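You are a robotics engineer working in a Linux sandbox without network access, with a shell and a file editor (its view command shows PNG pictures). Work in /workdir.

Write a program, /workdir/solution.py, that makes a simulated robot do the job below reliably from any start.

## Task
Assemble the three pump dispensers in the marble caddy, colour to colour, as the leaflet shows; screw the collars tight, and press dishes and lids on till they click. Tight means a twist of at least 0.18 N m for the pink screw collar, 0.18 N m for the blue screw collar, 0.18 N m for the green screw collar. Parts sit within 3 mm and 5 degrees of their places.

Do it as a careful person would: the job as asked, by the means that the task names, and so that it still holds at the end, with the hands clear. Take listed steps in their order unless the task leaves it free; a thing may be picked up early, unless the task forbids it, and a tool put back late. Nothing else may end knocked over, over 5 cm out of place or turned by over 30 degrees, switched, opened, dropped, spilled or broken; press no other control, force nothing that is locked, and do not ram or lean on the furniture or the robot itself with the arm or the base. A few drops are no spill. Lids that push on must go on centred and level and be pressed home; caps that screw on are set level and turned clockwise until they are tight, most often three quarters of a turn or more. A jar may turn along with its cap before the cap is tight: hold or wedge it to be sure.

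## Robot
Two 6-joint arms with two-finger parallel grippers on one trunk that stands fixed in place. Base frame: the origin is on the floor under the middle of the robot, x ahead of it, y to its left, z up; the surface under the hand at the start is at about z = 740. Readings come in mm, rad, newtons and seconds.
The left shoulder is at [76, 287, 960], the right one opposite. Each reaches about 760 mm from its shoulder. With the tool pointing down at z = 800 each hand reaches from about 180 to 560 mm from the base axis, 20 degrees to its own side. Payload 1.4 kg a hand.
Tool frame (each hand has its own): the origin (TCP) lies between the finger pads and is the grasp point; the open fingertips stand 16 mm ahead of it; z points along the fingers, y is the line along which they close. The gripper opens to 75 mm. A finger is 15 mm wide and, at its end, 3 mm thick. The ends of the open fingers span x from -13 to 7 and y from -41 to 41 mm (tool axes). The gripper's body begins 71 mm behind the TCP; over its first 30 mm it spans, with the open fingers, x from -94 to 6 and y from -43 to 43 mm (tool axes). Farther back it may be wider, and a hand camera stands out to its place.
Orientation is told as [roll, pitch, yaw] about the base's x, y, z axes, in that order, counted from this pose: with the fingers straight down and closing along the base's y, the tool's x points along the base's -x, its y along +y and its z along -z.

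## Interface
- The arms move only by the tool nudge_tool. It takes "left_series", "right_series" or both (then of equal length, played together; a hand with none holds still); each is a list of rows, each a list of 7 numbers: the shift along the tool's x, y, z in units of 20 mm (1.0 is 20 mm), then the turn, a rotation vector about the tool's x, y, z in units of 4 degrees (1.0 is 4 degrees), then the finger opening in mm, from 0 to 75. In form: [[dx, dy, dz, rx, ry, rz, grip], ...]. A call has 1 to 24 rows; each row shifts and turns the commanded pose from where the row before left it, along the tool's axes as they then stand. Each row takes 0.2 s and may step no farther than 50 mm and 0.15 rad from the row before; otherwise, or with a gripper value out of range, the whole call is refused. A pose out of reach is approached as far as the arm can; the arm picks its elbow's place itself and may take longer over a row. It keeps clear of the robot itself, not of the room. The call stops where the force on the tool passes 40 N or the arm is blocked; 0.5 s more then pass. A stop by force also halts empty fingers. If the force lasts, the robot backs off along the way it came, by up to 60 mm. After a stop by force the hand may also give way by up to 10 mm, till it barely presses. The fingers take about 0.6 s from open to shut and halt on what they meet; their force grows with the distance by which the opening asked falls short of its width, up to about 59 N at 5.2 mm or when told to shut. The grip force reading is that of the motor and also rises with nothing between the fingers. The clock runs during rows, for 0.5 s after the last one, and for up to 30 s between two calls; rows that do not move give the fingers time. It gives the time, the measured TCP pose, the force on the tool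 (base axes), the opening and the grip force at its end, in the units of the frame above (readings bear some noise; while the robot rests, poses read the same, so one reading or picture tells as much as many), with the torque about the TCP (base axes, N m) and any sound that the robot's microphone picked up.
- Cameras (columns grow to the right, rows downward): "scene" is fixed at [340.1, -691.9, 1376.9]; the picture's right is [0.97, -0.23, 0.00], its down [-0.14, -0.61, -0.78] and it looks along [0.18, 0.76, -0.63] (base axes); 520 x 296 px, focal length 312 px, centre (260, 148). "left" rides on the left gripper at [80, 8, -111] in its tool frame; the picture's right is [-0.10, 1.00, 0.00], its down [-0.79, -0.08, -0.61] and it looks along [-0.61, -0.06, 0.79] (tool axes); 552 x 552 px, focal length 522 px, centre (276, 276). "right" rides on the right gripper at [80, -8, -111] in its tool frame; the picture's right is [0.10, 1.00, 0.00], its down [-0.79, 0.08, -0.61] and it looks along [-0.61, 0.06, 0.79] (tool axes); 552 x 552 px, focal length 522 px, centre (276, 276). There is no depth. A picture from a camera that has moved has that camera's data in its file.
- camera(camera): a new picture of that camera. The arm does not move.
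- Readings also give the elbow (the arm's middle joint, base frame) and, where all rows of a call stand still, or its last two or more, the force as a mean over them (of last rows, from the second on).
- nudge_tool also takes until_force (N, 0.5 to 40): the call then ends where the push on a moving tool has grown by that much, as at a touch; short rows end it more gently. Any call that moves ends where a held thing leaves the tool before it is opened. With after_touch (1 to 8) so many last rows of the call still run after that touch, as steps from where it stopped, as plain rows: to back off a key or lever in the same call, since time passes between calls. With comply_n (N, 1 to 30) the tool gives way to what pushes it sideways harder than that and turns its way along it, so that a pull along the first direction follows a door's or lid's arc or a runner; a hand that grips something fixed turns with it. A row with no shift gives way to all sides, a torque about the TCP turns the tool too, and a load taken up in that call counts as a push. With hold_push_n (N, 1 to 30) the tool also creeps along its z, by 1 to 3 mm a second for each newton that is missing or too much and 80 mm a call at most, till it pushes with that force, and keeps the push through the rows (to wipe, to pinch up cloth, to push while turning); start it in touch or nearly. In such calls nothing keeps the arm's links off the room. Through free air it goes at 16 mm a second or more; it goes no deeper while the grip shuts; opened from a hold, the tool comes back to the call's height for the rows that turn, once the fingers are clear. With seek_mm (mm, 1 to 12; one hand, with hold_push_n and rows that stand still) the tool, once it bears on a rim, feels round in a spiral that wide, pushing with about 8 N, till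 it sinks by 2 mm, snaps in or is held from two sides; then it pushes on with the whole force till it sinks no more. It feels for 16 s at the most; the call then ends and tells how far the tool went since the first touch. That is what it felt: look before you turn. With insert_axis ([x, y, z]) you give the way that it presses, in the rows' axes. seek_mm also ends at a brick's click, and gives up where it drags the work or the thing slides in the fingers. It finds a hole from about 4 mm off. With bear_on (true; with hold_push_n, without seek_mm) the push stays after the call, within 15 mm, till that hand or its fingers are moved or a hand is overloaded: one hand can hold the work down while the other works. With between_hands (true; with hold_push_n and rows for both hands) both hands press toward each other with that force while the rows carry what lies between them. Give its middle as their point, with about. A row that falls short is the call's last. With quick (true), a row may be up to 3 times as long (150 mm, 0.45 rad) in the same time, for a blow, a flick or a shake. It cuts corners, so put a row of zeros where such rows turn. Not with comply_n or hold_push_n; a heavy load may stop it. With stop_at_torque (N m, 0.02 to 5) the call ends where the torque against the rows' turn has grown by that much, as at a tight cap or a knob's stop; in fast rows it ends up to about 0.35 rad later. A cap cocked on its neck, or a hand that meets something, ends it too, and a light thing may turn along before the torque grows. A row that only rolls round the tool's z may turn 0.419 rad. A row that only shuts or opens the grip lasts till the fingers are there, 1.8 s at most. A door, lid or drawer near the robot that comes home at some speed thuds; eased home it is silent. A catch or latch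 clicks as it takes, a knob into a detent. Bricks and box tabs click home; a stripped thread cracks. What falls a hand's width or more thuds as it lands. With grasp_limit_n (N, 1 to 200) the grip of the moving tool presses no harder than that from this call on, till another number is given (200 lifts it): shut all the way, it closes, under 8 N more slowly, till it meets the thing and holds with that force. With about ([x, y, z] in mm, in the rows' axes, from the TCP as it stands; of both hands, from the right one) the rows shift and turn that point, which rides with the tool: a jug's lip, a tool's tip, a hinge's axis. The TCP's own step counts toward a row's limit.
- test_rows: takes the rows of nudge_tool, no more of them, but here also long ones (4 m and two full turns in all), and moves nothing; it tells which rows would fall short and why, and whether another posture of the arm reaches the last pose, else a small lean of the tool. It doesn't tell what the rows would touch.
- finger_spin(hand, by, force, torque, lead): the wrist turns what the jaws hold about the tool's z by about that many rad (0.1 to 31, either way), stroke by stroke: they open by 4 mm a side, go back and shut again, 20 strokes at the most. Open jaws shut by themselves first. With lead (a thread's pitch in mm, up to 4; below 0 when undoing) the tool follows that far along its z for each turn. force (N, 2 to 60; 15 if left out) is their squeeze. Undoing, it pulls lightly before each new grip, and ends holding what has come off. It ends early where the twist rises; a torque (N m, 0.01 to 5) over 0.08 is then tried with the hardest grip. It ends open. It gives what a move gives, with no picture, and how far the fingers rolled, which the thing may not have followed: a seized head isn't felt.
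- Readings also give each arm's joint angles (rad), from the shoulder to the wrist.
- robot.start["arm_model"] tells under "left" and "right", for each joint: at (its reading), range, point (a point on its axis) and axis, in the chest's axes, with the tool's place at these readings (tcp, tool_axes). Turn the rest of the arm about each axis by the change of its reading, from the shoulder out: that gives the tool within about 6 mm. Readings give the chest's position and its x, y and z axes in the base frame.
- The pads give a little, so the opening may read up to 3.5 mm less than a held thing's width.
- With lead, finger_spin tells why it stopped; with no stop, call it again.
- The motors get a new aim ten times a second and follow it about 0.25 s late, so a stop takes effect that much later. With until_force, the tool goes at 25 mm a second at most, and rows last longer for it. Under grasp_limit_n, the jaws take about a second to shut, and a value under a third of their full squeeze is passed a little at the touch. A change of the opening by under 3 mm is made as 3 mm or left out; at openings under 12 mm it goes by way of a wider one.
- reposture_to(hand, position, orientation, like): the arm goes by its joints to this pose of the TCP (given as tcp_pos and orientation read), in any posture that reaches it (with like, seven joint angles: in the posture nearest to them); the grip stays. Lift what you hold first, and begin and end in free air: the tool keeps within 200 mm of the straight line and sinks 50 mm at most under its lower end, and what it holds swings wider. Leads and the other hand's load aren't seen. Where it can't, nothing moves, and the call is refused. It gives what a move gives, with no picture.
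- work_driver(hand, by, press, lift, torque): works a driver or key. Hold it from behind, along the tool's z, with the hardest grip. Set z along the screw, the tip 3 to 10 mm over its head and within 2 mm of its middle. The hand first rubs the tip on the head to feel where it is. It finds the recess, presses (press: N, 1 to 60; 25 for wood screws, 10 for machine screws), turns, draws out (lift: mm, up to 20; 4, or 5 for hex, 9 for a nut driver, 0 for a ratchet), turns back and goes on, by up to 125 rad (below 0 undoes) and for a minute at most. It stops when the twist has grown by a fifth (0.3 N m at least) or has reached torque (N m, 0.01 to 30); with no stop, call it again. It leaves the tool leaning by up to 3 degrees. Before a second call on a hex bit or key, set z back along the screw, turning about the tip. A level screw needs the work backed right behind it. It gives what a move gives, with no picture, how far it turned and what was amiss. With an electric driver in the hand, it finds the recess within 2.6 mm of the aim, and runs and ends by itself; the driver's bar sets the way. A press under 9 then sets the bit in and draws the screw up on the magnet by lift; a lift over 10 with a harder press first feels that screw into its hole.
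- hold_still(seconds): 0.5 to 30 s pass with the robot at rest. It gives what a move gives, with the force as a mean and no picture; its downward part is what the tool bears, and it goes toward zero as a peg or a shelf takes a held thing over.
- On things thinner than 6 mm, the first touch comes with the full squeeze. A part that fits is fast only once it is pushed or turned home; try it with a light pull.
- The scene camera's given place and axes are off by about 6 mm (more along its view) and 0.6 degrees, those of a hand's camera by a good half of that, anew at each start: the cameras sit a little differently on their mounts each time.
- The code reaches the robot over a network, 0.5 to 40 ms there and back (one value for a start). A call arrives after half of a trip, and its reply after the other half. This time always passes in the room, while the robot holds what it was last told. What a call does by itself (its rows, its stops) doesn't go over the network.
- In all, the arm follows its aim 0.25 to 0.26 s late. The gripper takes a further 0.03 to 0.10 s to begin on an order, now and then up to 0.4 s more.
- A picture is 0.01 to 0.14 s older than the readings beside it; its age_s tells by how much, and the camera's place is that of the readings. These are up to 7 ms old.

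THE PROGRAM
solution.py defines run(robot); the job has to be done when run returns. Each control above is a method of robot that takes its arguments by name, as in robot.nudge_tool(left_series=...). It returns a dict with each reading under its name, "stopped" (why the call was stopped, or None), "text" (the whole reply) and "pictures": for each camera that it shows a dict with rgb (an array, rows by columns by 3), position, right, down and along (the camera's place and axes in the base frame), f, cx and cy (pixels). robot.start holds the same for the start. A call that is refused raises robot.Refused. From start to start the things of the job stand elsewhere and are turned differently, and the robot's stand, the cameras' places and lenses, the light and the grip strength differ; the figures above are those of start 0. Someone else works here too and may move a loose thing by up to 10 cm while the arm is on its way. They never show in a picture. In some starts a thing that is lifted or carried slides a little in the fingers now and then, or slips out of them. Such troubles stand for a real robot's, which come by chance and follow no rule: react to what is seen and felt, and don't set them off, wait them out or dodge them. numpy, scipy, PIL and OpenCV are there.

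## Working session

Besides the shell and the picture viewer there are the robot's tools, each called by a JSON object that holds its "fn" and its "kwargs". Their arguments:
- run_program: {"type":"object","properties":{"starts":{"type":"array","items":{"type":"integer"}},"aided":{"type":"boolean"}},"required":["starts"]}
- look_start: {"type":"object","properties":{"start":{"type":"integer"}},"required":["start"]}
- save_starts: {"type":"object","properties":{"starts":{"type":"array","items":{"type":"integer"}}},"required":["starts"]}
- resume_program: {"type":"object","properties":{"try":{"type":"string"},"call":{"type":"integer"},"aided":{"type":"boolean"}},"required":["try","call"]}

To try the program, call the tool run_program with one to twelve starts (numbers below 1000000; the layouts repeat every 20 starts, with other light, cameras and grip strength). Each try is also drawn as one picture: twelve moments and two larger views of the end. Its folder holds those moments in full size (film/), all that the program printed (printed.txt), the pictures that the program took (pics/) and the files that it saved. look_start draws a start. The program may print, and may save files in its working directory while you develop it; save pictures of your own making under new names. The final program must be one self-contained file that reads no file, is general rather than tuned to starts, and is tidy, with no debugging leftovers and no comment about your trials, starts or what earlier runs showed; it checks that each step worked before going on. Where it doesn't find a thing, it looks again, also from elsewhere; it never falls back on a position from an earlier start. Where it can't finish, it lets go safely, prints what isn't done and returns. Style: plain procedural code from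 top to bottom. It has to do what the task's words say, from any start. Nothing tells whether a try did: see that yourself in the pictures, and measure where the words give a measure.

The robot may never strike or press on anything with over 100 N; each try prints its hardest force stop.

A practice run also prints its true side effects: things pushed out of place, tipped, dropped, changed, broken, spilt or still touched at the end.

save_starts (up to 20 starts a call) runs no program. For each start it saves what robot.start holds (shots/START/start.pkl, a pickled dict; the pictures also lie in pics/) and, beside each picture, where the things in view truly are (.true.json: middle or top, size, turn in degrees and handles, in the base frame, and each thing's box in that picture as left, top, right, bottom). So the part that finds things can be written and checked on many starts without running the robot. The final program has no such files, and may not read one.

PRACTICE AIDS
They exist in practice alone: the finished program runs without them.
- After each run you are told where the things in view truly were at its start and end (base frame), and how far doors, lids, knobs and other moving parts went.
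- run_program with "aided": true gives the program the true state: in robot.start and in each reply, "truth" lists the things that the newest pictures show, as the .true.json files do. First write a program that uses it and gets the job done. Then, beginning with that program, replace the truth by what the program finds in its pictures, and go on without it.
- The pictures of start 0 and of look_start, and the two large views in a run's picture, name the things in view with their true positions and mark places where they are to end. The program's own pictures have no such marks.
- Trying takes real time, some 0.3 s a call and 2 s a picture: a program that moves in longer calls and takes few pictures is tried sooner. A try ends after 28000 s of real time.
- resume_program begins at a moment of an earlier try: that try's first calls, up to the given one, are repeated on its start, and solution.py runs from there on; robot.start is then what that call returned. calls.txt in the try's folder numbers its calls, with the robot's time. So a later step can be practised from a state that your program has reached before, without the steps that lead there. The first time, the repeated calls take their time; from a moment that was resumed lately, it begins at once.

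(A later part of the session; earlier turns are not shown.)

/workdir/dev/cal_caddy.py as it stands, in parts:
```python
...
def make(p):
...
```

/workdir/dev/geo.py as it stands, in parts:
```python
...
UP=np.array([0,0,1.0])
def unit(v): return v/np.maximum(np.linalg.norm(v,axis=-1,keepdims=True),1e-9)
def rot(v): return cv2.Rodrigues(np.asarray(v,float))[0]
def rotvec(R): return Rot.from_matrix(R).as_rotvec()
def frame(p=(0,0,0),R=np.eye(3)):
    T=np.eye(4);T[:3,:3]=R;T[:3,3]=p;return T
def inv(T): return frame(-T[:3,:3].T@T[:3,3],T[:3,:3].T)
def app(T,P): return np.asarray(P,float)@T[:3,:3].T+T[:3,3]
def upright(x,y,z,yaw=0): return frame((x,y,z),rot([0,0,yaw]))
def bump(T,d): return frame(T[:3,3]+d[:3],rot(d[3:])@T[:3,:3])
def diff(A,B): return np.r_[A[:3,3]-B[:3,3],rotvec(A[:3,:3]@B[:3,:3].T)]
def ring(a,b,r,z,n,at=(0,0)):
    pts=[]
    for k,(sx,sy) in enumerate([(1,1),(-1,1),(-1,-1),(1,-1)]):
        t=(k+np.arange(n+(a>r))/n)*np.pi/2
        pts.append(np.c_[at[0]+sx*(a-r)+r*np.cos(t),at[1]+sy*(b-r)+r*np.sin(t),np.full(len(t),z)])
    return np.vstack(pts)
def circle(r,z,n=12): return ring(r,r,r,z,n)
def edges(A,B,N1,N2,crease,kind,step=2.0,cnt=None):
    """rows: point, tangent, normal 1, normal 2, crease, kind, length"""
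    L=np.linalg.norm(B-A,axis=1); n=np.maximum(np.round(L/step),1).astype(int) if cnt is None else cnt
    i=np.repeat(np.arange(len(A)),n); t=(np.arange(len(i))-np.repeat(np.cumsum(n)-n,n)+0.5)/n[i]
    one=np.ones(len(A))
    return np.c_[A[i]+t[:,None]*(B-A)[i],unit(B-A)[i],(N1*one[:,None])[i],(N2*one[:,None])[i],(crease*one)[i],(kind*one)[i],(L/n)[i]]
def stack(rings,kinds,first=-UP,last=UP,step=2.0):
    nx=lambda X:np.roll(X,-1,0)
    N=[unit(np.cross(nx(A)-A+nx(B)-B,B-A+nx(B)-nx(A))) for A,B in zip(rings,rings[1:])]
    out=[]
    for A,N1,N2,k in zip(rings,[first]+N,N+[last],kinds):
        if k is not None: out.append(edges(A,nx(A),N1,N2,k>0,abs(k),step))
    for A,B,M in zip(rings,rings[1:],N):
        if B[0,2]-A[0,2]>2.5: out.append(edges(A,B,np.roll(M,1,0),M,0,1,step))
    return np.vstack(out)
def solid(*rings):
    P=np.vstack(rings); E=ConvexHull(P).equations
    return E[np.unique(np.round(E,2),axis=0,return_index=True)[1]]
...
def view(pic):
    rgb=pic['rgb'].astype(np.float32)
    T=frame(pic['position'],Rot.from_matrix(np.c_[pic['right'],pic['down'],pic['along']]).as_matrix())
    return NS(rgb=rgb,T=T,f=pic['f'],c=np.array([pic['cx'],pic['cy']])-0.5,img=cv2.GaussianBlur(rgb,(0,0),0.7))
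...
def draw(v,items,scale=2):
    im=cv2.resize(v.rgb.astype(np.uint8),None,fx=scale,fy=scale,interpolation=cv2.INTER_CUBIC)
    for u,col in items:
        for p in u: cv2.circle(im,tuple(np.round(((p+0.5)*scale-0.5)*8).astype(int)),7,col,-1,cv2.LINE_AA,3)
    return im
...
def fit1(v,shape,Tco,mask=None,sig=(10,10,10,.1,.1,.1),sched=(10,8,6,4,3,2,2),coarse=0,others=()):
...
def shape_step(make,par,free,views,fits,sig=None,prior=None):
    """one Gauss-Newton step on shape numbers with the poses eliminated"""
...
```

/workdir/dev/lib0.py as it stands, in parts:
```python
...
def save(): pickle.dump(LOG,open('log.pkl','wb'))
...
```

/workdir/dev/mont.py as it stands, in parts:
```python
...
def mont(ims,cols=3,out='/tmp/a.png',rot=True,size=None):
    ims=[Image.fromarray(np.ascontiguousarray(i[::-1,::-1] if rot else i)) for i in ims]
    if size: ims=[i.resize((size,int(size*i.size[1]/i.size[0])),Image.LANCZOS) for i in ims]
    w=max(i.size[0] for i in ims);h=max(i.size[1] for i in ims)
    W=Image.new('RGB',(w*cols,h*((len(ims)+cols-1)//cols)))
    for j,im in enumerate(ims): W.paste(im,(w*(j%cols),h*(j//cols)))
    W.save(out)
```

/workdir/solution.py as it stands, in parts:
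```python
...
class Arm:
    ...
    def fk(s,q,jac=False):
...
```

```bash
cd /workdir; cat > dev/cal_kin.py <<'EOF'
from geo import *; import kin, pickle
from scipy.optimize import least_squares
np.set_printoptions(precision=2,suppress=True,linewidth=170)
L=pickle.load(open('/workdir/runs/005_start6/log.pkl','rb')); C=pickle.load(open('/tmp/camposes.pkl','rb'))
D={}
for h in ['left','right']:
    A=kin.Arm(L[0][1],h); D[h]=[]
    for i,T,good in C:
        if L[i][2]['hand']!=h or good<0.8 or i==1: continue
        r=L[i][1]; q=np.array(r[h+'_joint angles'])[kin.J]; qp=np.array(L[i-1][1][h+'_joint angles'])[kin.J]
        Tr=view(L[i][2]).T; p,R,Jm,P=A.fk(q,True); Tt=frame(r[h+'_tcp_pos'],Rot.from_euler('xyz',r[h+'_orientation']).as_matrix()@kin.R0)
        ax=Jm[3:].T
        # gravity torque with rough masses
        masses=[(1.4,(P[1]+P[2])/2,1),(1.0,(P[2]+P[3])/2,2),(0.45,P[4],3),(0.35,P[5],4),(0.6,p+R@[-44,0,-100],5)]
        tau=np.array([sum(np.cross(c-P[j],[0,0,-9.81*m])@ax[j] for m,c,l in masses if l>=j)/1000 for j in range(6)])
        D[h].append(NS(q=q,mv=np.sign(q-qp),Tr=Tr,Tt=Tt,T=T,tau=tau,A=A,Jm=Jm))
    M=np.array([diff(inv(d.Tt)@d.Tr,inv(D[h][0].Tt)@D[h][0].Tr) for d in D[h]]); print('mount scatter',M.std(0)*[1,1,1,57,57,57])
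    print(inv(D[h][0].Tt)@D[h][0].Tr)
def res(x,use,show=False):
    W=frame((535,24,0))@upright(x[0],x[1],0,x[2])@frame((-535,-24,0)); out=[x[:3]/[.4,.4,.006]]
    for k,h in enumerate(D):
        y=x[3+k*30:33+k*30]; R=[]
        for d in D[h]:
            dq=y[:6]+use[0]*y[12:18]*d.tau+use[1]*y[18:24]*d.mv
            Tt=frame(*d.A.fk(d.q+dq))@inv(frame(*d.A.fk(d.q)))@d.Tt
            Tt=frame(use[2]*y[24:27],rot(use[2]*y[27:30]))@Tt
            M=inv(d.Tt)@d.Tr; Tc=Tt@bump(M,y[6:12]); R.append(diff(W@d.T@inv(M),Tc@inv(M)))
        R=np.array(R); out+= [(R/[.5,.5,.5,.002,.002,.002]).ravel(),y/np.r_[[.03]*6,[2.5]*3,[.006]*3,[.01]*6,[.005]*6,[2]*3,[.005]*3]]
        if show: print(h,'rms',R.std(0)*[1,1,1,57,57,57],'\n off',np.degrees(y[:6]),'mount',y[6:9],np.degrees(y[9:12]),'\n comp deg/Nm',np.degrees(y[12:18]),'lash',np.degrees(y[18:24]),'base',y[24:27],np.degrees(y[27:30]))
    return np.concatenate(out)
print(np.array([d.tau for d in D['left']]).mean(0),np.array([d.tau for d in D['left']]).std(0))
for use in [(0,0,0),(1,0,0),(1,1,0),(1,1,1)]:
    s=least_squares(res,np.zeros(63),args=(use,),loss='soft_l1',x_scale='jac',max_nfev=8); print(use,s.cost,s.x[:3]); res(s.x,use,True)
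EOF
time ./py dev/cal_kin.py
```

```text
mount scatter [0.38 0.41 0.25 0.05 0.05 0.04]
[[  -0.1    -0.79   -0.61   80.87]
 [   1.     -0.08   -0.06    8.34]
 [  -0.     -0.61    0.79 -111.68]
 [   0.      0.      0.      1.  ]]
mount scatter [0.22 0.65 0.28 0.04 0.05 0.04]
[[   0.1    -0.79   -0.61   81.33]
 [   1.      0.08    0.06   -8.33]
 [   0.     -0.61    0.79 -111.45]
 [   0.      0.      0.      1.  ]]
[ 0.    9.44  4.96  0.66 -0.04 -0.  ] [0.   1.34 0.15 0.23 0.11 0.  ]
(0, 0, 0) 323.69615254205917 [ 0.52  0.96 -0.  ]
left rms [0.82 1.12 0.67 0.27 0.26 0.15] 
 off [ 0.7   0.01 -0.08 -0.21  1.99 -0.09] mount [ 4.88 -1.05 -3.41] [-0.35 -0.2   0.14] 
 comp deg/Nm [ 0.  0.  0. -0.  0.  0.] lash [ 0. -0. -0. -0. -0. -0.] base [-0. -0. -0.] [0. 0. 0.]
right rms [0.78 0.8  1.31 0.1  0.17 0.15] 
 off [ 0.15  0.29 -0.07 -0.28  0.91 -0.13] mount [2.18 0.94 2.4 ] [-0.14 -0.08 -0.16] 
 comp deg/Nm [0. 0. 0. 0. 0. 0.] lash [0. 0. 0. 0. 0. 0.] base [0. 0. 0.] [0. 0. 0.]
(1, 0, 0) 408.8833925000881 [ 0.28  1.09 -0.  ]
left rms [0.88 1.1  0.65 0.21 0.32 0.14] 
 off [ 0.67  0.01 -0.13 -0.16  2.02 -0.11] mount [ 4.21 -0.64 -2.75] [-0.39 -0.24  0.12] 
 comp deg/Nm [ 0.    0.01 -0.03  0.1   1.14  0.  ] lash [ 0. -0. -0.  0.  0.  0.] base [-0.  0. -0.] [-0. -0. -0.]
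right rms [0.79 0.8  1.26 0.1  0.18 0.14] 
 off [ 0.15  0.2  -0.05 -0.23  0.89 -0.14] mount [2.04 1.01 2.12] [-0.14 -0.15 -0.17] 
 comp deg/Nm [ 0.    0.02 -0.01 -0.02  0.37 -0.  ] lash [0. 0. 0. 0. 0. 0.] base [0. 0. 0.] [0. 0. 0.]
(1, 1, 0) 474.649041111947 [-0.07  1.06 -0.  ]
left rms [0.73 0.73 0.65 0.18 0.47 0.11] 
 off [ 0.56  0.01 -0.16 -0.12  1.87 -0.17] mount [ 3.91 -0.97 -2.57] [-0.54 -0.14  0.17] 
 comp deg/Nm [ 0.    0.01 -0.04 -0.01  2.05  0.  ] lash [-0.13 -0.01  0.02 -0.07 -0.01 -0.07] base [-0. -0. -0.] [-0. -0. -0.]
right rms [0.78 0.67 1.21 0.1  0.19 0.12] 
 off [ 0.15  0.2  -0.05 -0.18  0.81 -0.15] mount [2.25 1.05 1.74] [-0.11 -0.16 -0.18] 
 comp deg/Nm [-0.    0.02 -0.01 -0.15  0.12 -0.  ] lash [-0.06 -0.01  0.   -0.06 -0.1  -0.08] base [0. 0. 0.] [0. 0. 0.]
(1, 1, 1) 255.21590691824062 [-0.01  0.3  -0.  ]
left rms [0.69 0.65 0.52 0.09 0.18 0.07] 
 off [ 0.16  0.02 -0.04 -0.32  2.12 -0.17] mount [ 4.84  0.23 -2.12] [ 0.25 -0.27  0.13] 
 comp deg/Nm [-0.    0.01 -0.01  0.06  2.2  -0.  ] lash [-0.11  0.01  0.03 -0.07 -0.07 -0.05] base [-2.49 -0.41  0.07] [ 0.2  -0.14 -0.12]
right rms [0.82 0.64 1.17 0.09 0.16 0.12] 
 off [ 0.05  0.1  -0.02 -0.09  0.86 -0.19] mount [2.12 0.41 1.01] [-0.24 -0.16 -0.18] 
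 comp deg/Nm [ 0.    0.01 -0.   -0.1   0.01 -0.  ] lash [-0.06  0.    0.   -0.05 -0.11 -0.08] base [ 0.29 -0.71 -2.1 ] [-0.06 -0.05  0.07]
real	0m29.728s
user	0m32.521s
sys	0m0.119s
```

```bash
cd /workdir; python3 - <<'EOF'
s=open('/workdir/dev/cal_kin.py').read()
s=s[:s.index('def res(')]
s+='''
def skew(v): return np.array([[0,-v[2],v[1]],[v[2],0,-v[0]],[-v[1],v[0],0]])
def rigid(p,c,R=np.eye(3)): return np.block([[R,-skew(p-c)@R],[0*R,R]])
for use in [(0,0,0),(1,0,0),(1,1,0),(1,1,1),(0,1,0)]:
  print('=====',use)
  for h in D:
    X=[];Y=[]
    for d in D[h]:
        p=d.Tt[:3,3]; y=diff(d.T@inv(d.Tr)@d.Tt,d.Tt)
        X.append(np.c_[d.Jm,rigid(p,d.Tr[:3,3],d.Tt[:3,:3]),use[0]*d.Jm*d.tau,use[1]*d.Jm*d.mv,rigid(p,np.array([535,24,740]))]);Y.append(y)
    X=np.array(X);Y=np.array(Y); sig=np.r_[[.03]*6,[2.5]*3,[.006]*3,[.01]*6,[.005]*6,[.4,.4,.1,.0001,.0001,.006] if not use[2] else [2,2,2,.005,.005,.005]]
    w=np.tile(1/np.array([.5,.5,.5,.002,.002,.002]),(len(Y),1)); w0=w.copy()
    for it in range(10):
        Xw=(X*w[:,:,None]).reshape(-1,30); x=np.linalg.solve(Xw.T@Xw+np.diag(sig**-2.),Xw.T@(Y*w).ravel()); R=Y-X@x
        w=w0/np.sqrt(1+((R*w0)**2).mean(1,keepdims=True)/2)
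    print(h,'med',1.48*np.median(np.abs(R),0)*[1,1,1,57,57,57],'rms',R.std(0)*[1,1,1,57,57,57],'\\n off',np.degrees(x[:6]),'mount',x[6:9],np.degrees(x[9:12]),'\\n comp deg/Nm',np.degrees(x[12:18]),'lash',np.degrees(x[18:24]),'base',x[24:27],np.degrees(x[27:30]))
'''
open('/workdir/dev/cal_kin.py','w').write(s)
EOF
./py dev/cal_kin.py | tail -35
```

```text
===== (0, 0, 0)
left med [0.61 1.25 0.85 0.07 0.1  0.17] rms [0.64 1.02 0.8  0.08 0.11 0.14] 
 off [ 1.14  0.08  0.19 -0.61  2.66 -0.43] mount [ 4.2   1.02 -4.81] [0.33 0.01 0.02] 
 comp deg/Nm [0. 0. 0. 0. 0. 0.] lash [0. 0. 0. 0. 0. 0.] base [-0.28  0.01  0.01] [ 0.   -0.    0.86]
right med [0.93 0.86 1.29 0.11 0.07 0.11] rms [0.75 0.82 1.32 0.09 0.14 0.15] 
 off [ 0.17  0.27 -0.03 -0.23  0.98 -0.05] mount [2.54 0.86 2.41] [-0.14 -0.11 -0.07] 
 comp deg/Nm [0. 0. 0. 0. 0. 0.] lash [0. 0. 0. 0. 0. 0.] base [-0.12 -0.14  0.  ] [-0.   -0.    0.37]
===== (1, 0, 0)
left med [0.62 1.16 0.69 0.08 0.07 0.16] rms [0.62 1.02 0.8  0.07 0.08 0.14] 
 off [ 1.15 -0.55  0.32 -0.6   2.68 -0.46] mount [ 4.6   1.06 -3.51] [ 0.35 -0.06  0.01] 
 comp deg/Nm [ 0.    0.05 -0.03  0.36  0.47  0.  ] lash [0. 0. 0. 0. 0. 0.] base [-0.03 -0.14  0.  ] [ 0.  -0.   0.9]
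right med [0.83 0.94 1.41 0.09 0.06 0.14] rms [0.71 0.82 1.28 0.09 0.13 0.14] 
 off [ 0.17 -0.09 -0.54 -0.26  0.99 -0.08] mount [2.71 0.79 3.2 ] [-0.17 -0.23 -0.07] 
 comp deg/Nm [0.   0.03 0.1  0.33 0.59 0.  ] lash [0. 0. 0. 0. 0. 0.] base [ 0.01 -0.05 -0.  ] [-0.   -0.    0.32]
===== (1, 1, 0)
left med [0.52 0.47 0.81 0.06 0.07 0.12] rms [0.41 0.55 0.72 0.06 0.08 0.1 ] 
 off [ 1.12 -0.38 -0.13 -0.48  2.71 -0.37] mount [ 5.1   0.96 -4.33] [ 0.34 -0.12  0.01] 
 comp deg/Nm [0.   0.05 0.01 0.26 0.74 0.  ] lash [-0.14 -0.04 -0.01 -0.05 -0.05 -0.06] base [-0.12 -0.06  0.01] [ 0.  -0.   0.8]
right med [0.62 0.65 1.29 0.09 0.1  0.14] rms [0.58 0.72 1.22 0.07 0.13 0.13] 
 off [ 0.18  0.05 -0.83 -0.17  0.98 -0.03] mount [3.14 0.86 2.52] [-0.15 -0.25 -0.07] 
 comp deg/Nm [0.   0.03 0.12 0.2  0.36 0.  ] lash [-0.1  -0.01 -0.02 -0.06 -0.11 -0.08] base [ 0.07 -0.02 -0.  ] [-0.   -0.    0.38]
===== (1, 1, 1)
left med [0.36 0.36 0.5  0.06 0.08 0.09] rms [0.36 0.47 0.44 0.07 0.07 0.08] 
 off [ 0.7  -0.29  0.53 -0.52  2.27 -0.16] mount [ 5.14  1.01 -3.82] [ 0.36 -0.12 -0.01] 
 comp deg/Nm [ 0.    0.05 -0.12  0.26  0.79 -0.  ] lash [-0.13 -0.03 -0.   -0.03 -0.05 -0.05] base [-1.14 -1.43  0.79] [ 0.47 -0.25  0.34]
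right med [0.47 0.62 0.44 0.06 0.11 0.09] rms [0.48 0.71 0.65 0.06 0.13 0.11] 
 off [ 0.11 -0.19 -0.28  0.04  0.43  0.16] mount [2.71 0.8  1.78] [-0.21 -0.18 -0.03] 
 comp deg/Nm [ 0.    0.04  0.    0.18  0.31 -0.  ] lash [-0.08 -0.03 -0.03 -0.07 -0.09 -0.08] base [ 1.91 -1.26 -0.49] [-0.45 -0.52  0.44]
===== (0, 1, 0)
left med [0.58 0.42 0.91 0.07 0.07 0.11] rms [0.43 0.52 0.76 0.07 0.1  0.12] 
 off [ 1.11  0.32 -0.1  -0.54  2.67 -0.34] mount [ 4.85  0.91 -5.46] [ 0.31 -0.02  0.02] 
 comp deg/Nm [0. 0. 0. 0. 0. 0.] lash [-0.14 -0.02 -0.02 -0.04 -0.06 -0.08] base [-0.48  0.15  0.01] [ 0.   -0.    0.76]
right med [0.62 0.65 1.14 0.08 0.1  0.13] rms [0.62 0.7  1.26 0.08 0.14 0.14] 
 off [ 0.18  0.39 -0.23 -0.12  0.98  0.  ] mount [3.07 0.92 2.12] [-0.14 -0.18 -0.07] 
 comp deg/Nm [0. 0. 0. 0. 0. 0.] lash [-0.11  0.01 -0.01 -0.05 -0.12 -0.09] base [-0.04 -0.1   0.  ] [-0.   -0.    0.43]
```

```bash
cd /workdir
cat > /tmp/t.py <<'EOF'
from geo import *; from mont import *; import pickle,kin
L=pickle.load(open('/workdir/runs/005_start6/log.pkl','rb'))
g=[(p['rgb']/255.)**0.5*255 for t,r,p in L if t=='grip']
mont([x.astype(np.uint8)[150:] for x in g[1:]],cols=2,size=750)
Ms={'left':[],'right':[]}
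for i in range(20):
    s=pickle.load(open(f'/workdir/shots/{i}/start.pkl','rb'))
    for h in Ms:
        v=view(s['pictures'][h]); Tt=frame(s[h+'_tcp_pos'],Rot.from_euler('xyz',s[h+'_orientation']).as_matrix()@kin.R0)
        M=inv(Tt)@v.T; Ms[h].append(np.r_[M[:3,3],np.degrees(rotvec(M[:3,:3])),v.f,v.c])
for h in Ms: print(np.mean(Ms[h],0).round(2),np.std(Ms[h],0).round(2))
EOF
./py /tmp/t.py
```

```text
[  80.23    7.93 -110.89  -28.46  -31.39   91.73  522.    275.5   275.5 ] [0.7  0.7  0.16 0.05 0.04 0.05 0.   0.   0.  ]
[  80.52   -7.61 -110.92  -30.57  -27.75   81.08  522.    275.5   275.5 ] [0.83 0.95 0.16 0.07 0.04 0.04 0.   0.   0.  ]
```

View /tmp/a.png

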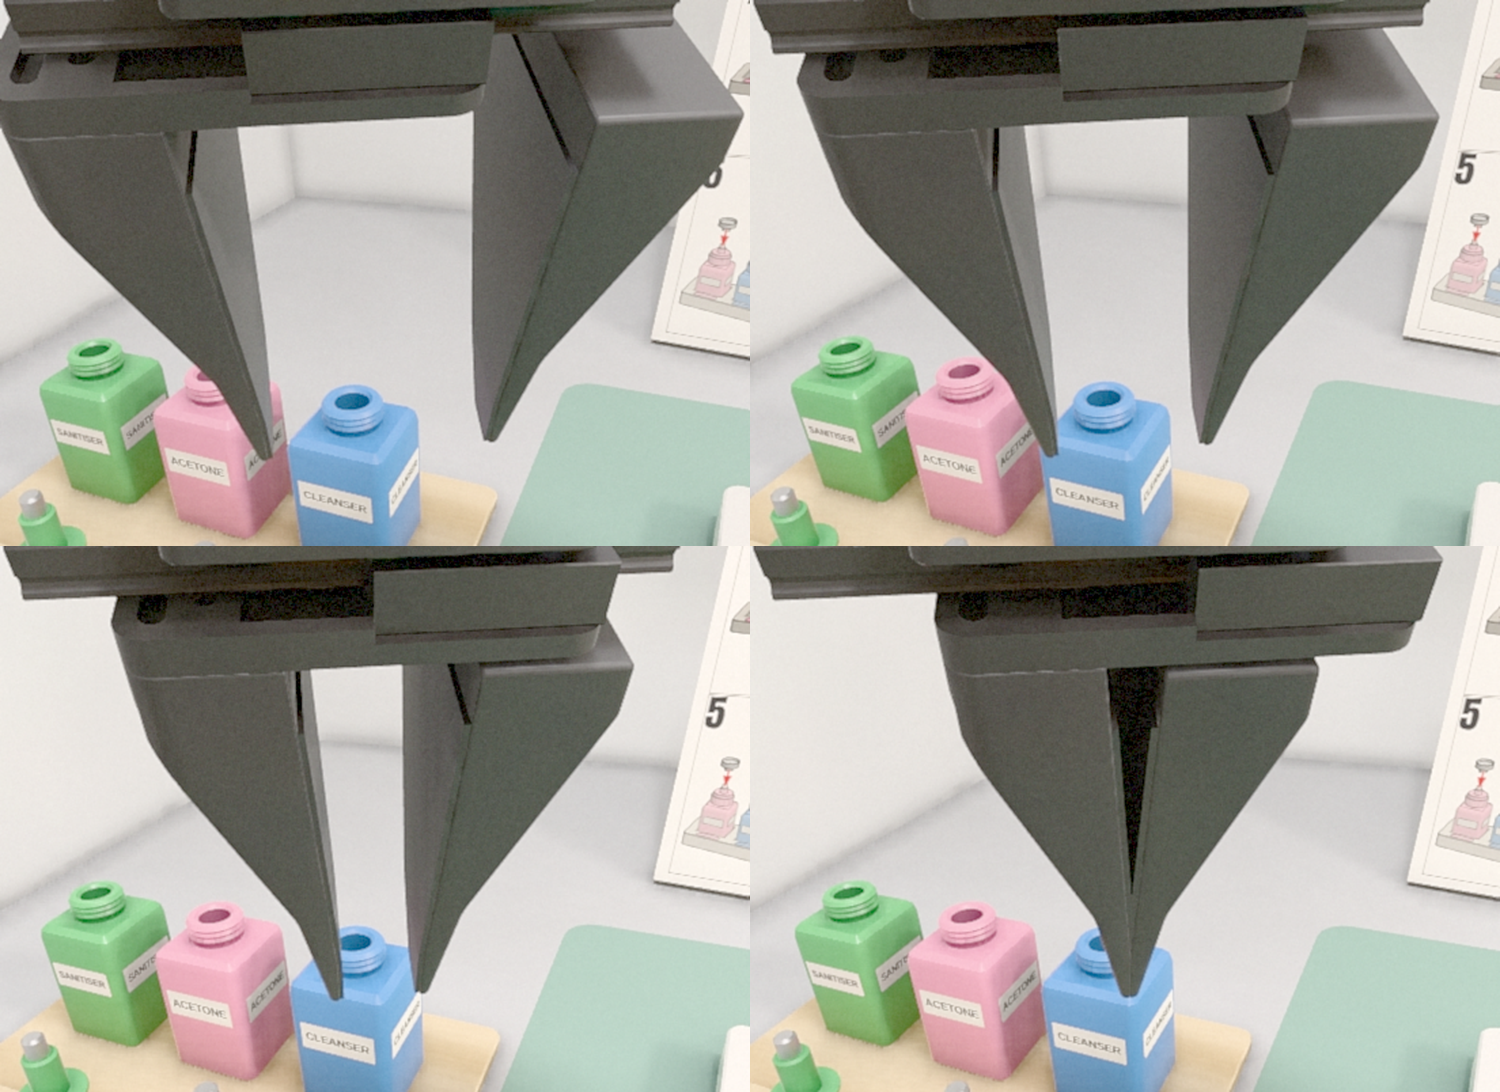

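```bash
cd /workdir; cat > /tmp/t.py <<'EOF'
from geo import *; from mont import *; import pickle,kin
def mount(h):
    s=1 if h=='left' else -1
    return frame((80.3,8*s,-111),rot(np.radians([-28.46,-31.39,91.73] if s>0 else [-30.57,-27.75,81.08])))
S=7; A=np.full((90*S,220*S,3),255,np.uint8)
for k in range(-100,121,10): cv2.line(A,((k+100)*S,0),((k+100)*S,90*S),(200,200,200)); cv2.putText(A,str(k if k<20 else k-50),((k+100)*S,12),0,0.4,(0,0,0))
for k in range(-60,31,10): cv2.line(A,(0,(k+65)*S),(220*S,(k+65)*S),(200,200,200)); cv2.putText(A,str(k),(0,(k+65)*S),0,0.4,(0,0,0))
out={}
for i in range(20):
    s=pickle.load(open(f'/workdir/shots/{i}/start.pkl','rb'))
    for h in ['left','right']:
        v=view(s['pictures'][h]); M=mount(h)
        m=(cv2.GaussianBlur(v.rgb,(0,0),1).max(2)<62).astype(np.uint8); m[:150]=0; m[440:]=1
        n,lab=cv2.connectedComponents(m); m=lab==lab[500,276]
        for sg,cols in [(-1,slice(0,276)),(1,slice(276,552))]:
            for r in range(150,400):
                x=np.flatnonzero(m[r,cols])
                if len(x)==0: continue
                x=x+cols.start; xi,xo=(x[-1]+.5,x[0]-.5) if sg<0 else (x[0]-.5,x[-1]+.5)
                d=M[:3,:3]@np.r_[(np.array([xi,r])-v.c)/v.f,1]; P=M[:3,3]+d*(sg*37.5-M[1,3])/d[1]
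                P=M[:3,3]+d*(sg*(37.5+0.045*(16-P[2]))-M[1,3])/d[1]
                col=(255,0,0) if sg<0 else (0,0,255)
                cv2.circle(A,(int((P[0]+100)*S),int((P[2]+65)*S)),0,col)
                if 2<xo<549:
                    d=M[:3,:3]@np.r_[(np.array([xo,r])-v.c)/v.f,1]; P=M[:3,3]+d*(6.5-M[0,3])/d[0]
                    cv2.circle(A,(int((abs(P[1])-37.5+150)*S),int((P[2]+65)*S)),0,col)
Image.fromarray(A).save('/tmp/a.png')
EOF
./py /tmp/t.py
```

```text
(no output)
```

View /tmp/a.png

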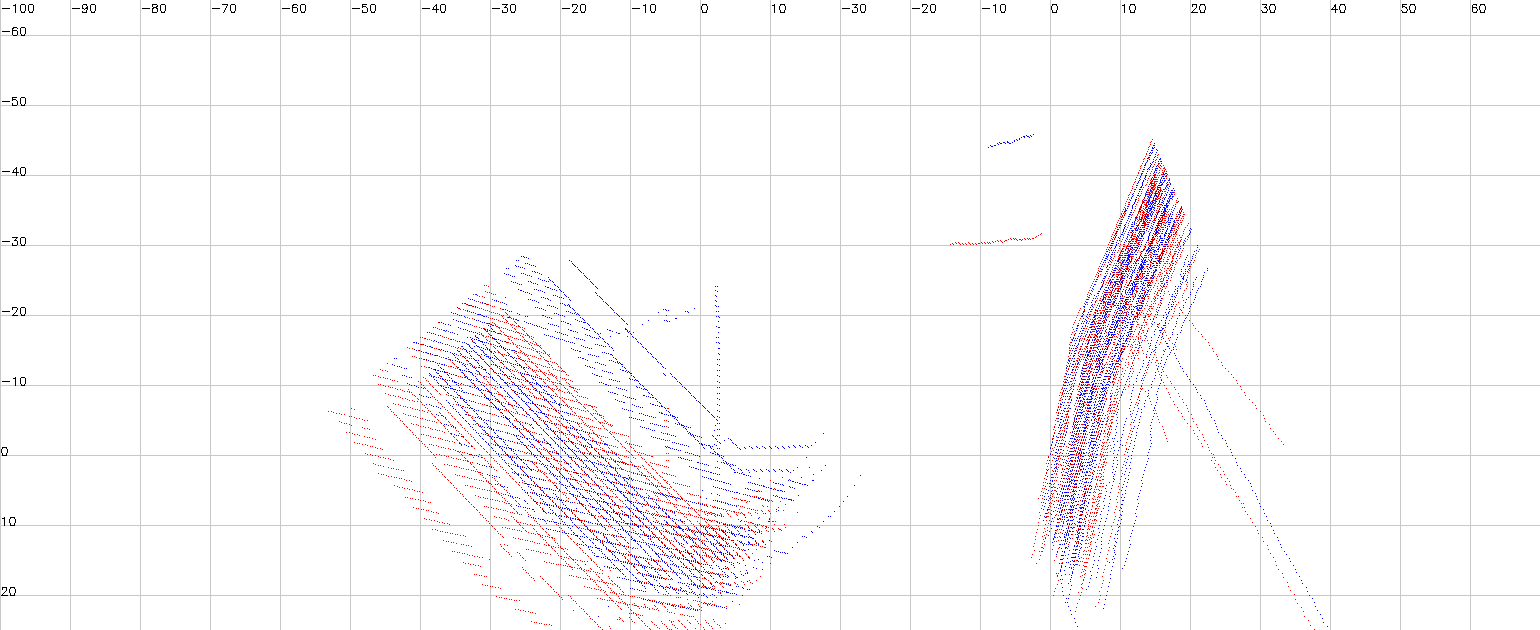

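```bash
cd /workdir; cat >> dev/geo.py <<'EOF'
def lathe(prof,kinds,pieces,n=12,step=2.0,last=UP):
    return NS(edges=stack([circle(r,z,n) for r,z in prof],kinds,step=step,last=last),solids=[solid(*[circle(*prof[k],5) for k in ks]) for ks in pieces])
def merge(items):
    E=[];S=[]
    for sh,T in items:
        e=sh.edges.copy(); R=T[:3,:3]; e[:,:3]=app(T,e[:,:3])
        for k in (3,6,9): e[:,k:k+3]=e[:,k:k+3]@R.T
        E.append(e)
        for s in sh.solids:
            n=s[:,:3]@R.T; S.append(np.c_[n,s[:,3]-n@T[:3,3]])
    return NS(edges=np.vstack(E),solids=S)
def loop(R,N,kind=1,step=2.0): return edges(R,np.roll(R,-1,0),N,N,1,kind,step)
EOF
cat > dev/cal_parts.py <<'EOF'
from geo import *; from mont import *
import pickle,sys,os,json
L=pickle.load(open('/workdir/runs/005_start6/log.pkl','rb'))
def collar(p):
    s=lathe([(p['c_r'],p['c_z0']),(p['c_r'],p['c_z1']),(p['c_r2'],p['c_z1']),(p['c_r2'],p['c_z2']),(p['c_r3'],p['c_h'])],[-1,-1,None,-1,2],[(0,1),(2,3,4)])
    s.edges=np.vstack([s.edges,loop(circle(p['c_hole'],p['c_h']),UP)]); return s
def lid(p): return lathe([(p['l_r'],p['l_z0']),(p['l_r'],p['l_z1']),(p['l_r2'],p['l_h'])],[-1,-1,-1],[(0,1,2)])
def dish(p):
    s=lathe([(p['d_hub'],p['d_z0']),(p['d_hub'],p['d_z1']),(p['d_r'],p['d_z1']),(p['d_r'],p['d_h'])],[-1,None,-1,-1],[(0,1),(2,3)])
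    c=circle(p['d_ri'],p['d_h']); s.edges=np.vstack([s.edges,edges(c,np.roll(c,-1,0),UP,unit(c*[1,1,0])*-1,0,2)]); return s
def core(p):
    return lathe([(p['k_t'],36),(p['k_t'],p['k_z1']),(p['k_r1'],p['k_z1']),(p['k_r2'],p['k_z2']),(p['k_r2'],p['k_z3']),(p['k_rf'],p['k_z3']),(p['k_rf'],p['k_z4']),(p['k_rb'],p['k_z4']),(p['k_rb'],p['k_z5']),(p['k_rs'],p['k_z5']),(p['k_rs'],p['k_z6']),(p['k_rs2'],p['k_h'])],
      [None,None,-1,-1,None,-1,-1,None,-1,None,-1,-1],[(0,1),(2,3,4),(5,6),(7,8),(9,10,11)])
def bottle(p):
    a=p['b_a']; R=[ring(a-p['b_c0'],a-p['b_c0'],p['b_r']-p['b_c0'],0,4),ring(a,a,p['b_r'],p['b_z0'],4),ring(a,a,p['b_r'],p['b_z1'],4),ring(a-p['b_c1'],a-p['b_c1'],p['b_r1'],p['b_z2'],4)]
    E=[stack(R,[-1,-1,-1,-1])]; S=[solid(*R)]
    n=lathe([(p['n_r'],p['b_z2']),(p['n_r'],p['n_z1']),(p['n_r2'],p['n_h'])],[None,-1,-1],[(0,1,2)])
    E+=[n.edges,loop(circle(p['n_hole'],p['n_h']),UP)]
    for k in range(4):
        Rk=rot([0,0,k*np.pi/2]); E.append(loop(np.array([[a,-p['t_w'],p['t_z0']],[a,p['t_w'],p['t_z0']],[a,p['t_w'],p['t_z1']],[a,-p['t_w'],p['t_z1']]])@Rk.T,Rk[:,0]))
    return NS(edges=np.vstack(E),solids=S+n.solids)
def right(p):
    c,l,d=collar(p),lid(p),dish(p)
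    return merge([(s,upright(x,y,0)) for s,x in [(c,-78),(d,0),(l,78)] for y in (-75,0,75)]+[(NS(edges=stack([ring(120,130,p['r_r'],-8,4),ring(120,130,p['r_r'],-p['r_c'],4),ring(120-p['r_c'],130-p['r_c'],p['r_r']-p['r_c'],0,4)],[-1,-1,-1],step=4),solids=[]),frame())])
def left(p):
    b,k=bottle(p),core(p)
    rail=NS(edges=np.zeros((0,15)),solids=[solid(ring(14,115,1,0,1,(-60,0)),ring(14,115,1,36,1,(-60,0)))])
    return merge([(s,upright(x,y,z)) for s,x,z in [(k,-60,2),(b,50,0)] for y in (-75,0,75)]+[(rail,frame()),(NS(edges=stack([ring(110,130,8,-8,4),ring(110,130,8,-1,4),ring(109,129,7,0,4)],[-1,-1,-1],step=4),solids=[]),frame())])
P={'right':dict(c_r=19,c_z0=0.1,c_z1=13.5,c_r2=16.5,c_z2=18.5,c_r3=15.5,c_h=20,c_hole=7,l_r=19,l_z0=.1,l_z1=36.5,l_r2=17.5,l_h=38,d_hub=6.5,d_z0=.1,d_z1=9,d_r=14.5,d_h=18,d_ri=14,r_r=8,r_c=1),
 'left':dict(k_t=3,k_z1=48,k_r1=4.5,k_z2=52,k_r2=7.5,k_z3=61,k_rf=13,k_z4=63,k_rb=6.5,k_z5=82,k_rs=4,k_z6=89,k_rs2=3,k_h=90,b_a=24,b_r=4,b_c0=2,b_z0=2,b_z1=68,b_z2=71,b_c1=3,b_r1=1.5,n_r=13.5,n_z1=81,n_r2=12.5,n_h=82,n_hole=8,t_w=19,t_z0=32,t_z1=48)}
if __name__=='__main__':
    h=sys.argv[1]; par=P[h]; make={'right':right,'left':left}[h]
    TW=upright(443,-252,748) if h=='right' else upright(447,368,748,np.radians(0.6))
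    idx=[i for i in range(len(L)) if L[i][0]==h[0]+'b']
    m=np.percentile(np.stack([x[2]['rgb'].max(2) for x in L[1:] if x[2]['hand']==h and x[0]=='caddy']),70,axis=0)<90; mask=cv2.dilate(m.astype(np.uint8),np.ones((9,9)))>0
    V=[view(L[i][2]) for i in idx]; sh=make(par); F=[]
    C=[(i,T) for i,T,g in pickle.load(open('/tmp/camposes.pkl','rb')) if g>0.9 and L[i][2]['hand']==h]
    for i,v in zip(idx,V):
        q=np.array(L[i][1][h+'_joint angles']); j,T=min(C,key=lambda c:np.abs(np.array(L[c[0]][1][h+'_joint angles'])-q)[4:].sum())
        Tc=v.T@inv(view(L[j][2]).T)@T; best=None
        for k in range(6):
            f=fit1(v,sh,bump(inv(Tc)@TW,np.random.randn(6)*[2,2,2,.01,.01,.01]*(k>0)),mask,coarse=25)
            if f and (best is None or f.good>best.good): best=f
        F.append(best)
    print(np.round([f.good for f in F],2))
    for it in range(10):
        ok=[k for k,f in enumerate(F) if f.good>0.35]
        par,sd=shape_step(make,par,list(par),[V[k] for k in ok],[F[k] for k in ok]); sh=make(par)
        F=[fit1(v,sh,f.T,mask,sched=(6,4) if it<4 else (3,) if it<8 else (2,)) for v,f in zip(V,F)]
    print({k:(round(x,2),round(float(s),2)) for (k,x),s in zip(par.items(),sd)}); print(np.round([f.good for f in F],2))
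    pickle.dump((idx,F,par),open(f'/tmp/fit_{h}.pkl','wb'))
EOF
(./py dev/cal_parts.py right > /tmp/r.txt &  ./py dev/cal_parts.py left > /tmp/l.txt; wait); cat /tmp/r.txt /tmp/l.txt
cat > dev/show_parts.py <<'EOF'
from cal_parts import *
def crop(h,k,x,y,w,sc):
    idx,F,par=pickle.load(open(f'/tmp/fit_{h}.pkl','rb')); f=F[k]; v=view(L[idx[k]][2]); g=np.abs(f.r)<0.8
    v.rgb=(v.rgb/255)**0.75*255
    return draw(v,[(f.u[g],(255,255,0)),(f.u[~g],(255,0,0))],sc)[::-1,::-1][y*sc:(y+w)*sc,x*sc:(x+w)*sc]
mont([crop('right',2,205,295,138,4),crop('right',4,205,295,138,4),crop('right',6,195,290,184,3),crop('left',3,195,180,184,3),crop('left',9,170,240,276,2),crop('left',5,205,345,184,3)],rot=False)
EOF
./py dev/show_parts.py
```

```text
[0.78 0.73 0.77 0.73 0.8  0.76 0.84 0.83]
{'c_r': (18.74, 0.05), 'c_z0': (0.62, 0.12), 'c_z1': (13.62, 0.22), 'c_r2': (16.6, 0.07), 'c_z2': (18.12, 0.31), 'c_r3': (15.57, 0.03), 'c_h': (20.15, 0.11), 'c_hole': (6.96, 0.03), 'l_r': (19.11, 0.03), 'l_z0': (0.56, 0.12), 'l_z1': (36.38, 0.4), 'l_r2': (18.08, 0.14), 'l_h': (38.47, 0.14), 'd_hub': (7.08, 0.1), 'd_z0': (0.47, 0.15), 'd_z1': (9.28, 0.11), 'd_r': (14.9, 0.05), 'd_h': (18.37, 0.11), 'd_ri': (14.08, 0.07), 'r_r': (7.3, 0.85), 'r_c': (0.15, 0.18)}
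[0.8  0.82 0.89 0.88 0.9  0.95 0.93 0.87]
[0.7  0.61 0.64 0.65 0.56 0.4  0.48 0.53 0.59 0.63 0.63 0.46]Traceback (most recent call last):
  File "/workdir/dev/cal_parts.py", line 48, in <module>
    par,sd=shape_step(make,par,list(par),[V[k] for k in ok],[F[k] for k in ok]); sh=make(par)
           ~~~~~~~~~~^^^^^^^^^^^^^^^^^^^^^^^^^^^^^^^^^^^^^^^^^^^^^^^^^^^^^^^^^^
  File "/workdir/dev/geo.py", line 127, in shape_step
    if len(e)!=len(base.edges): q[k]-=2e-4; dE.append(-(make(q).edges[:,:3]-base.edges[:,:3])/1e-4)
                                                        ~~~~~~~~~~~~~~~~~~~^~~~~~~~~~~~~~~~~
ValueError: operands could not be broadcast together with shapes (10708,3) (10564,3) 
Traceback (most recent call last):
  File "/workdir/dev/show_parts.py", line 6, in <module>
    mont([crop('right',2,205,295,138,4),crop('right',4,205,295,138,4),crop('right',6,195,290,184,3),crop('left',3,195,180,184,3),crop('left',9,170,240,276,2),crop('left',5,205,345,184,3)],rot=False)
                                                                                                    ~~~~^^^^^^^^^^^^^^^^^^^^^^^^
  File "/workdir/dev/show_parts.py", line 3, in crop
    idx,F,par=pickle.load(open(f'/tmp/fit_{h}.pkl','rb')); f=F[k]; v=view(L[idx[k]][2]); g=np.abs(f.r)<0.8
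                          ~~~~^^^^^^^^^^^^^^^^^^^^^^^^^^
FileNotFoundError: [Errno 2] No such file or directory: '/tmp/fit_left.pkl'
```

View /tmp/a.png

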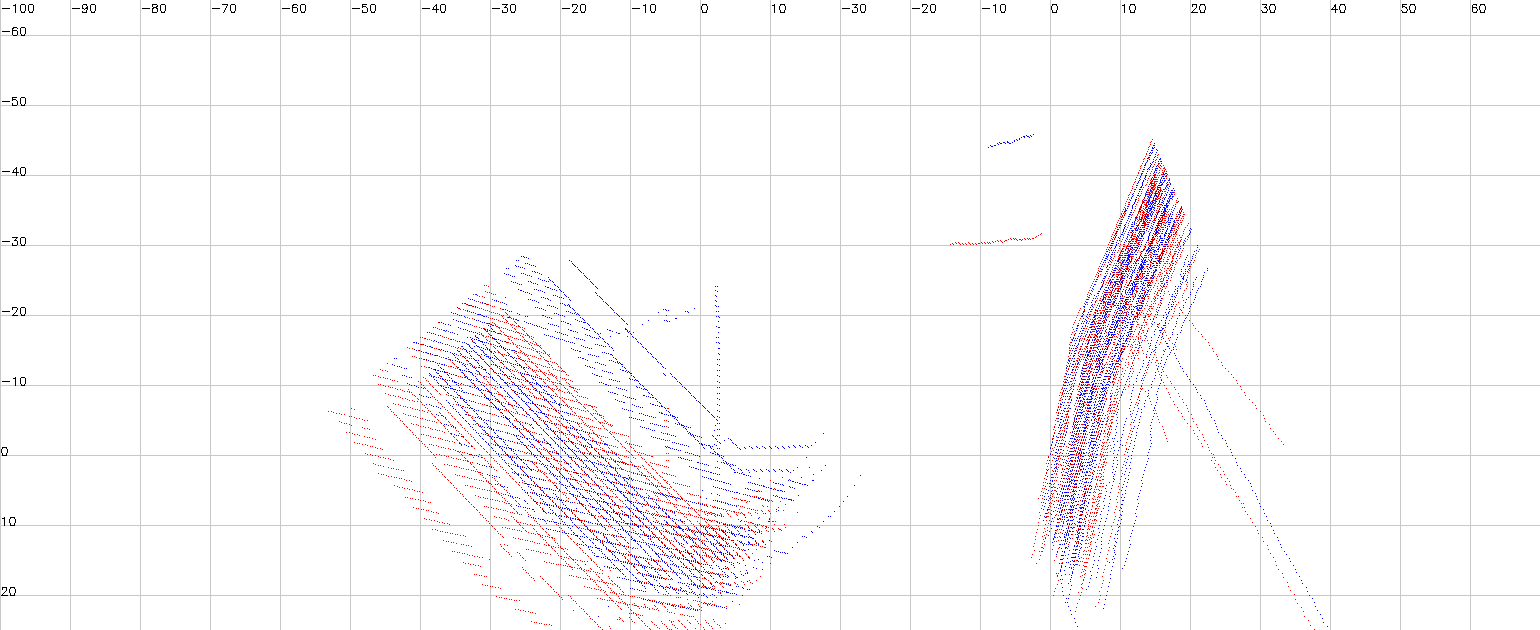

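```bash
cd /workdir; rm /tmp/a.png; sed -i 's/np.round(L\/step)/np.round(L\/step+0.0137)/' dev/geo.py; sed -i 's/B\[0,2\]-A\[0,2\]>2.5/B[0,2]-A[0,2]>2.537/' dev/geo.py; (./py dev/cal_parts.py right > /tmp/r.txt &  ./py dev/cal_parts.py left > /tmp/l.txt; wait); cat /tmp/l.txt; ./py dev/show_parts.py
```

```text
[0.7  0.61 0.64 0.65 0.56 0.41 0.48 0.53 0.59 0.63 0.63 0.46]
{'k_t': (3.01, 0.05), 'k_z1': (49.63, 0.18), 'k_r1': (4.1, 0.3), 'k_z2': (52.77, 0.18), 'k_r2': (7.4, 0.07), 'k_z3': (61.82, 0.11), 'k_rf': (12.79, 0.05), 'k_z4': (63.67, 0.13), 'k_rb': (6.42, 0.04), 'k_z5': (81.04, 0.2), 'k_rs': (3.94, 0.05), 'k_z6': (88.93, 0.21), 'k_rs2': (2.97, 0.5), 'k_h': (89.69, 0.25), 'b_a': (24.07, 0.03), 'b_r': (5.55, 0.17), 'b_c0': (0.97, 0.11), 'b_z0': (1.4, 0.18), 'b_z1': (64.67, 0.16), 'b_z2': (69.59, 0.15), 'b_c1': (4.22, 0.2), 'b_r1': (1.2, 0.57), 'n_r': (13.96, 0.05), 'n_z1': (80.26, 0.43), 'n_r2': (13.77, 0.1), 'n_h': (80.64, 0.1), 'n_hole': (7.74, 0.05), 't_w': (18.1, 0.05), 't_z0': (34.46, 0.08), 't_z1': (48.82, 0.08)}
[0.92 0.86 0.84 0.77 0.87 0.92 0.69 0.89 0.91 0.78 0.84 0.92]
```

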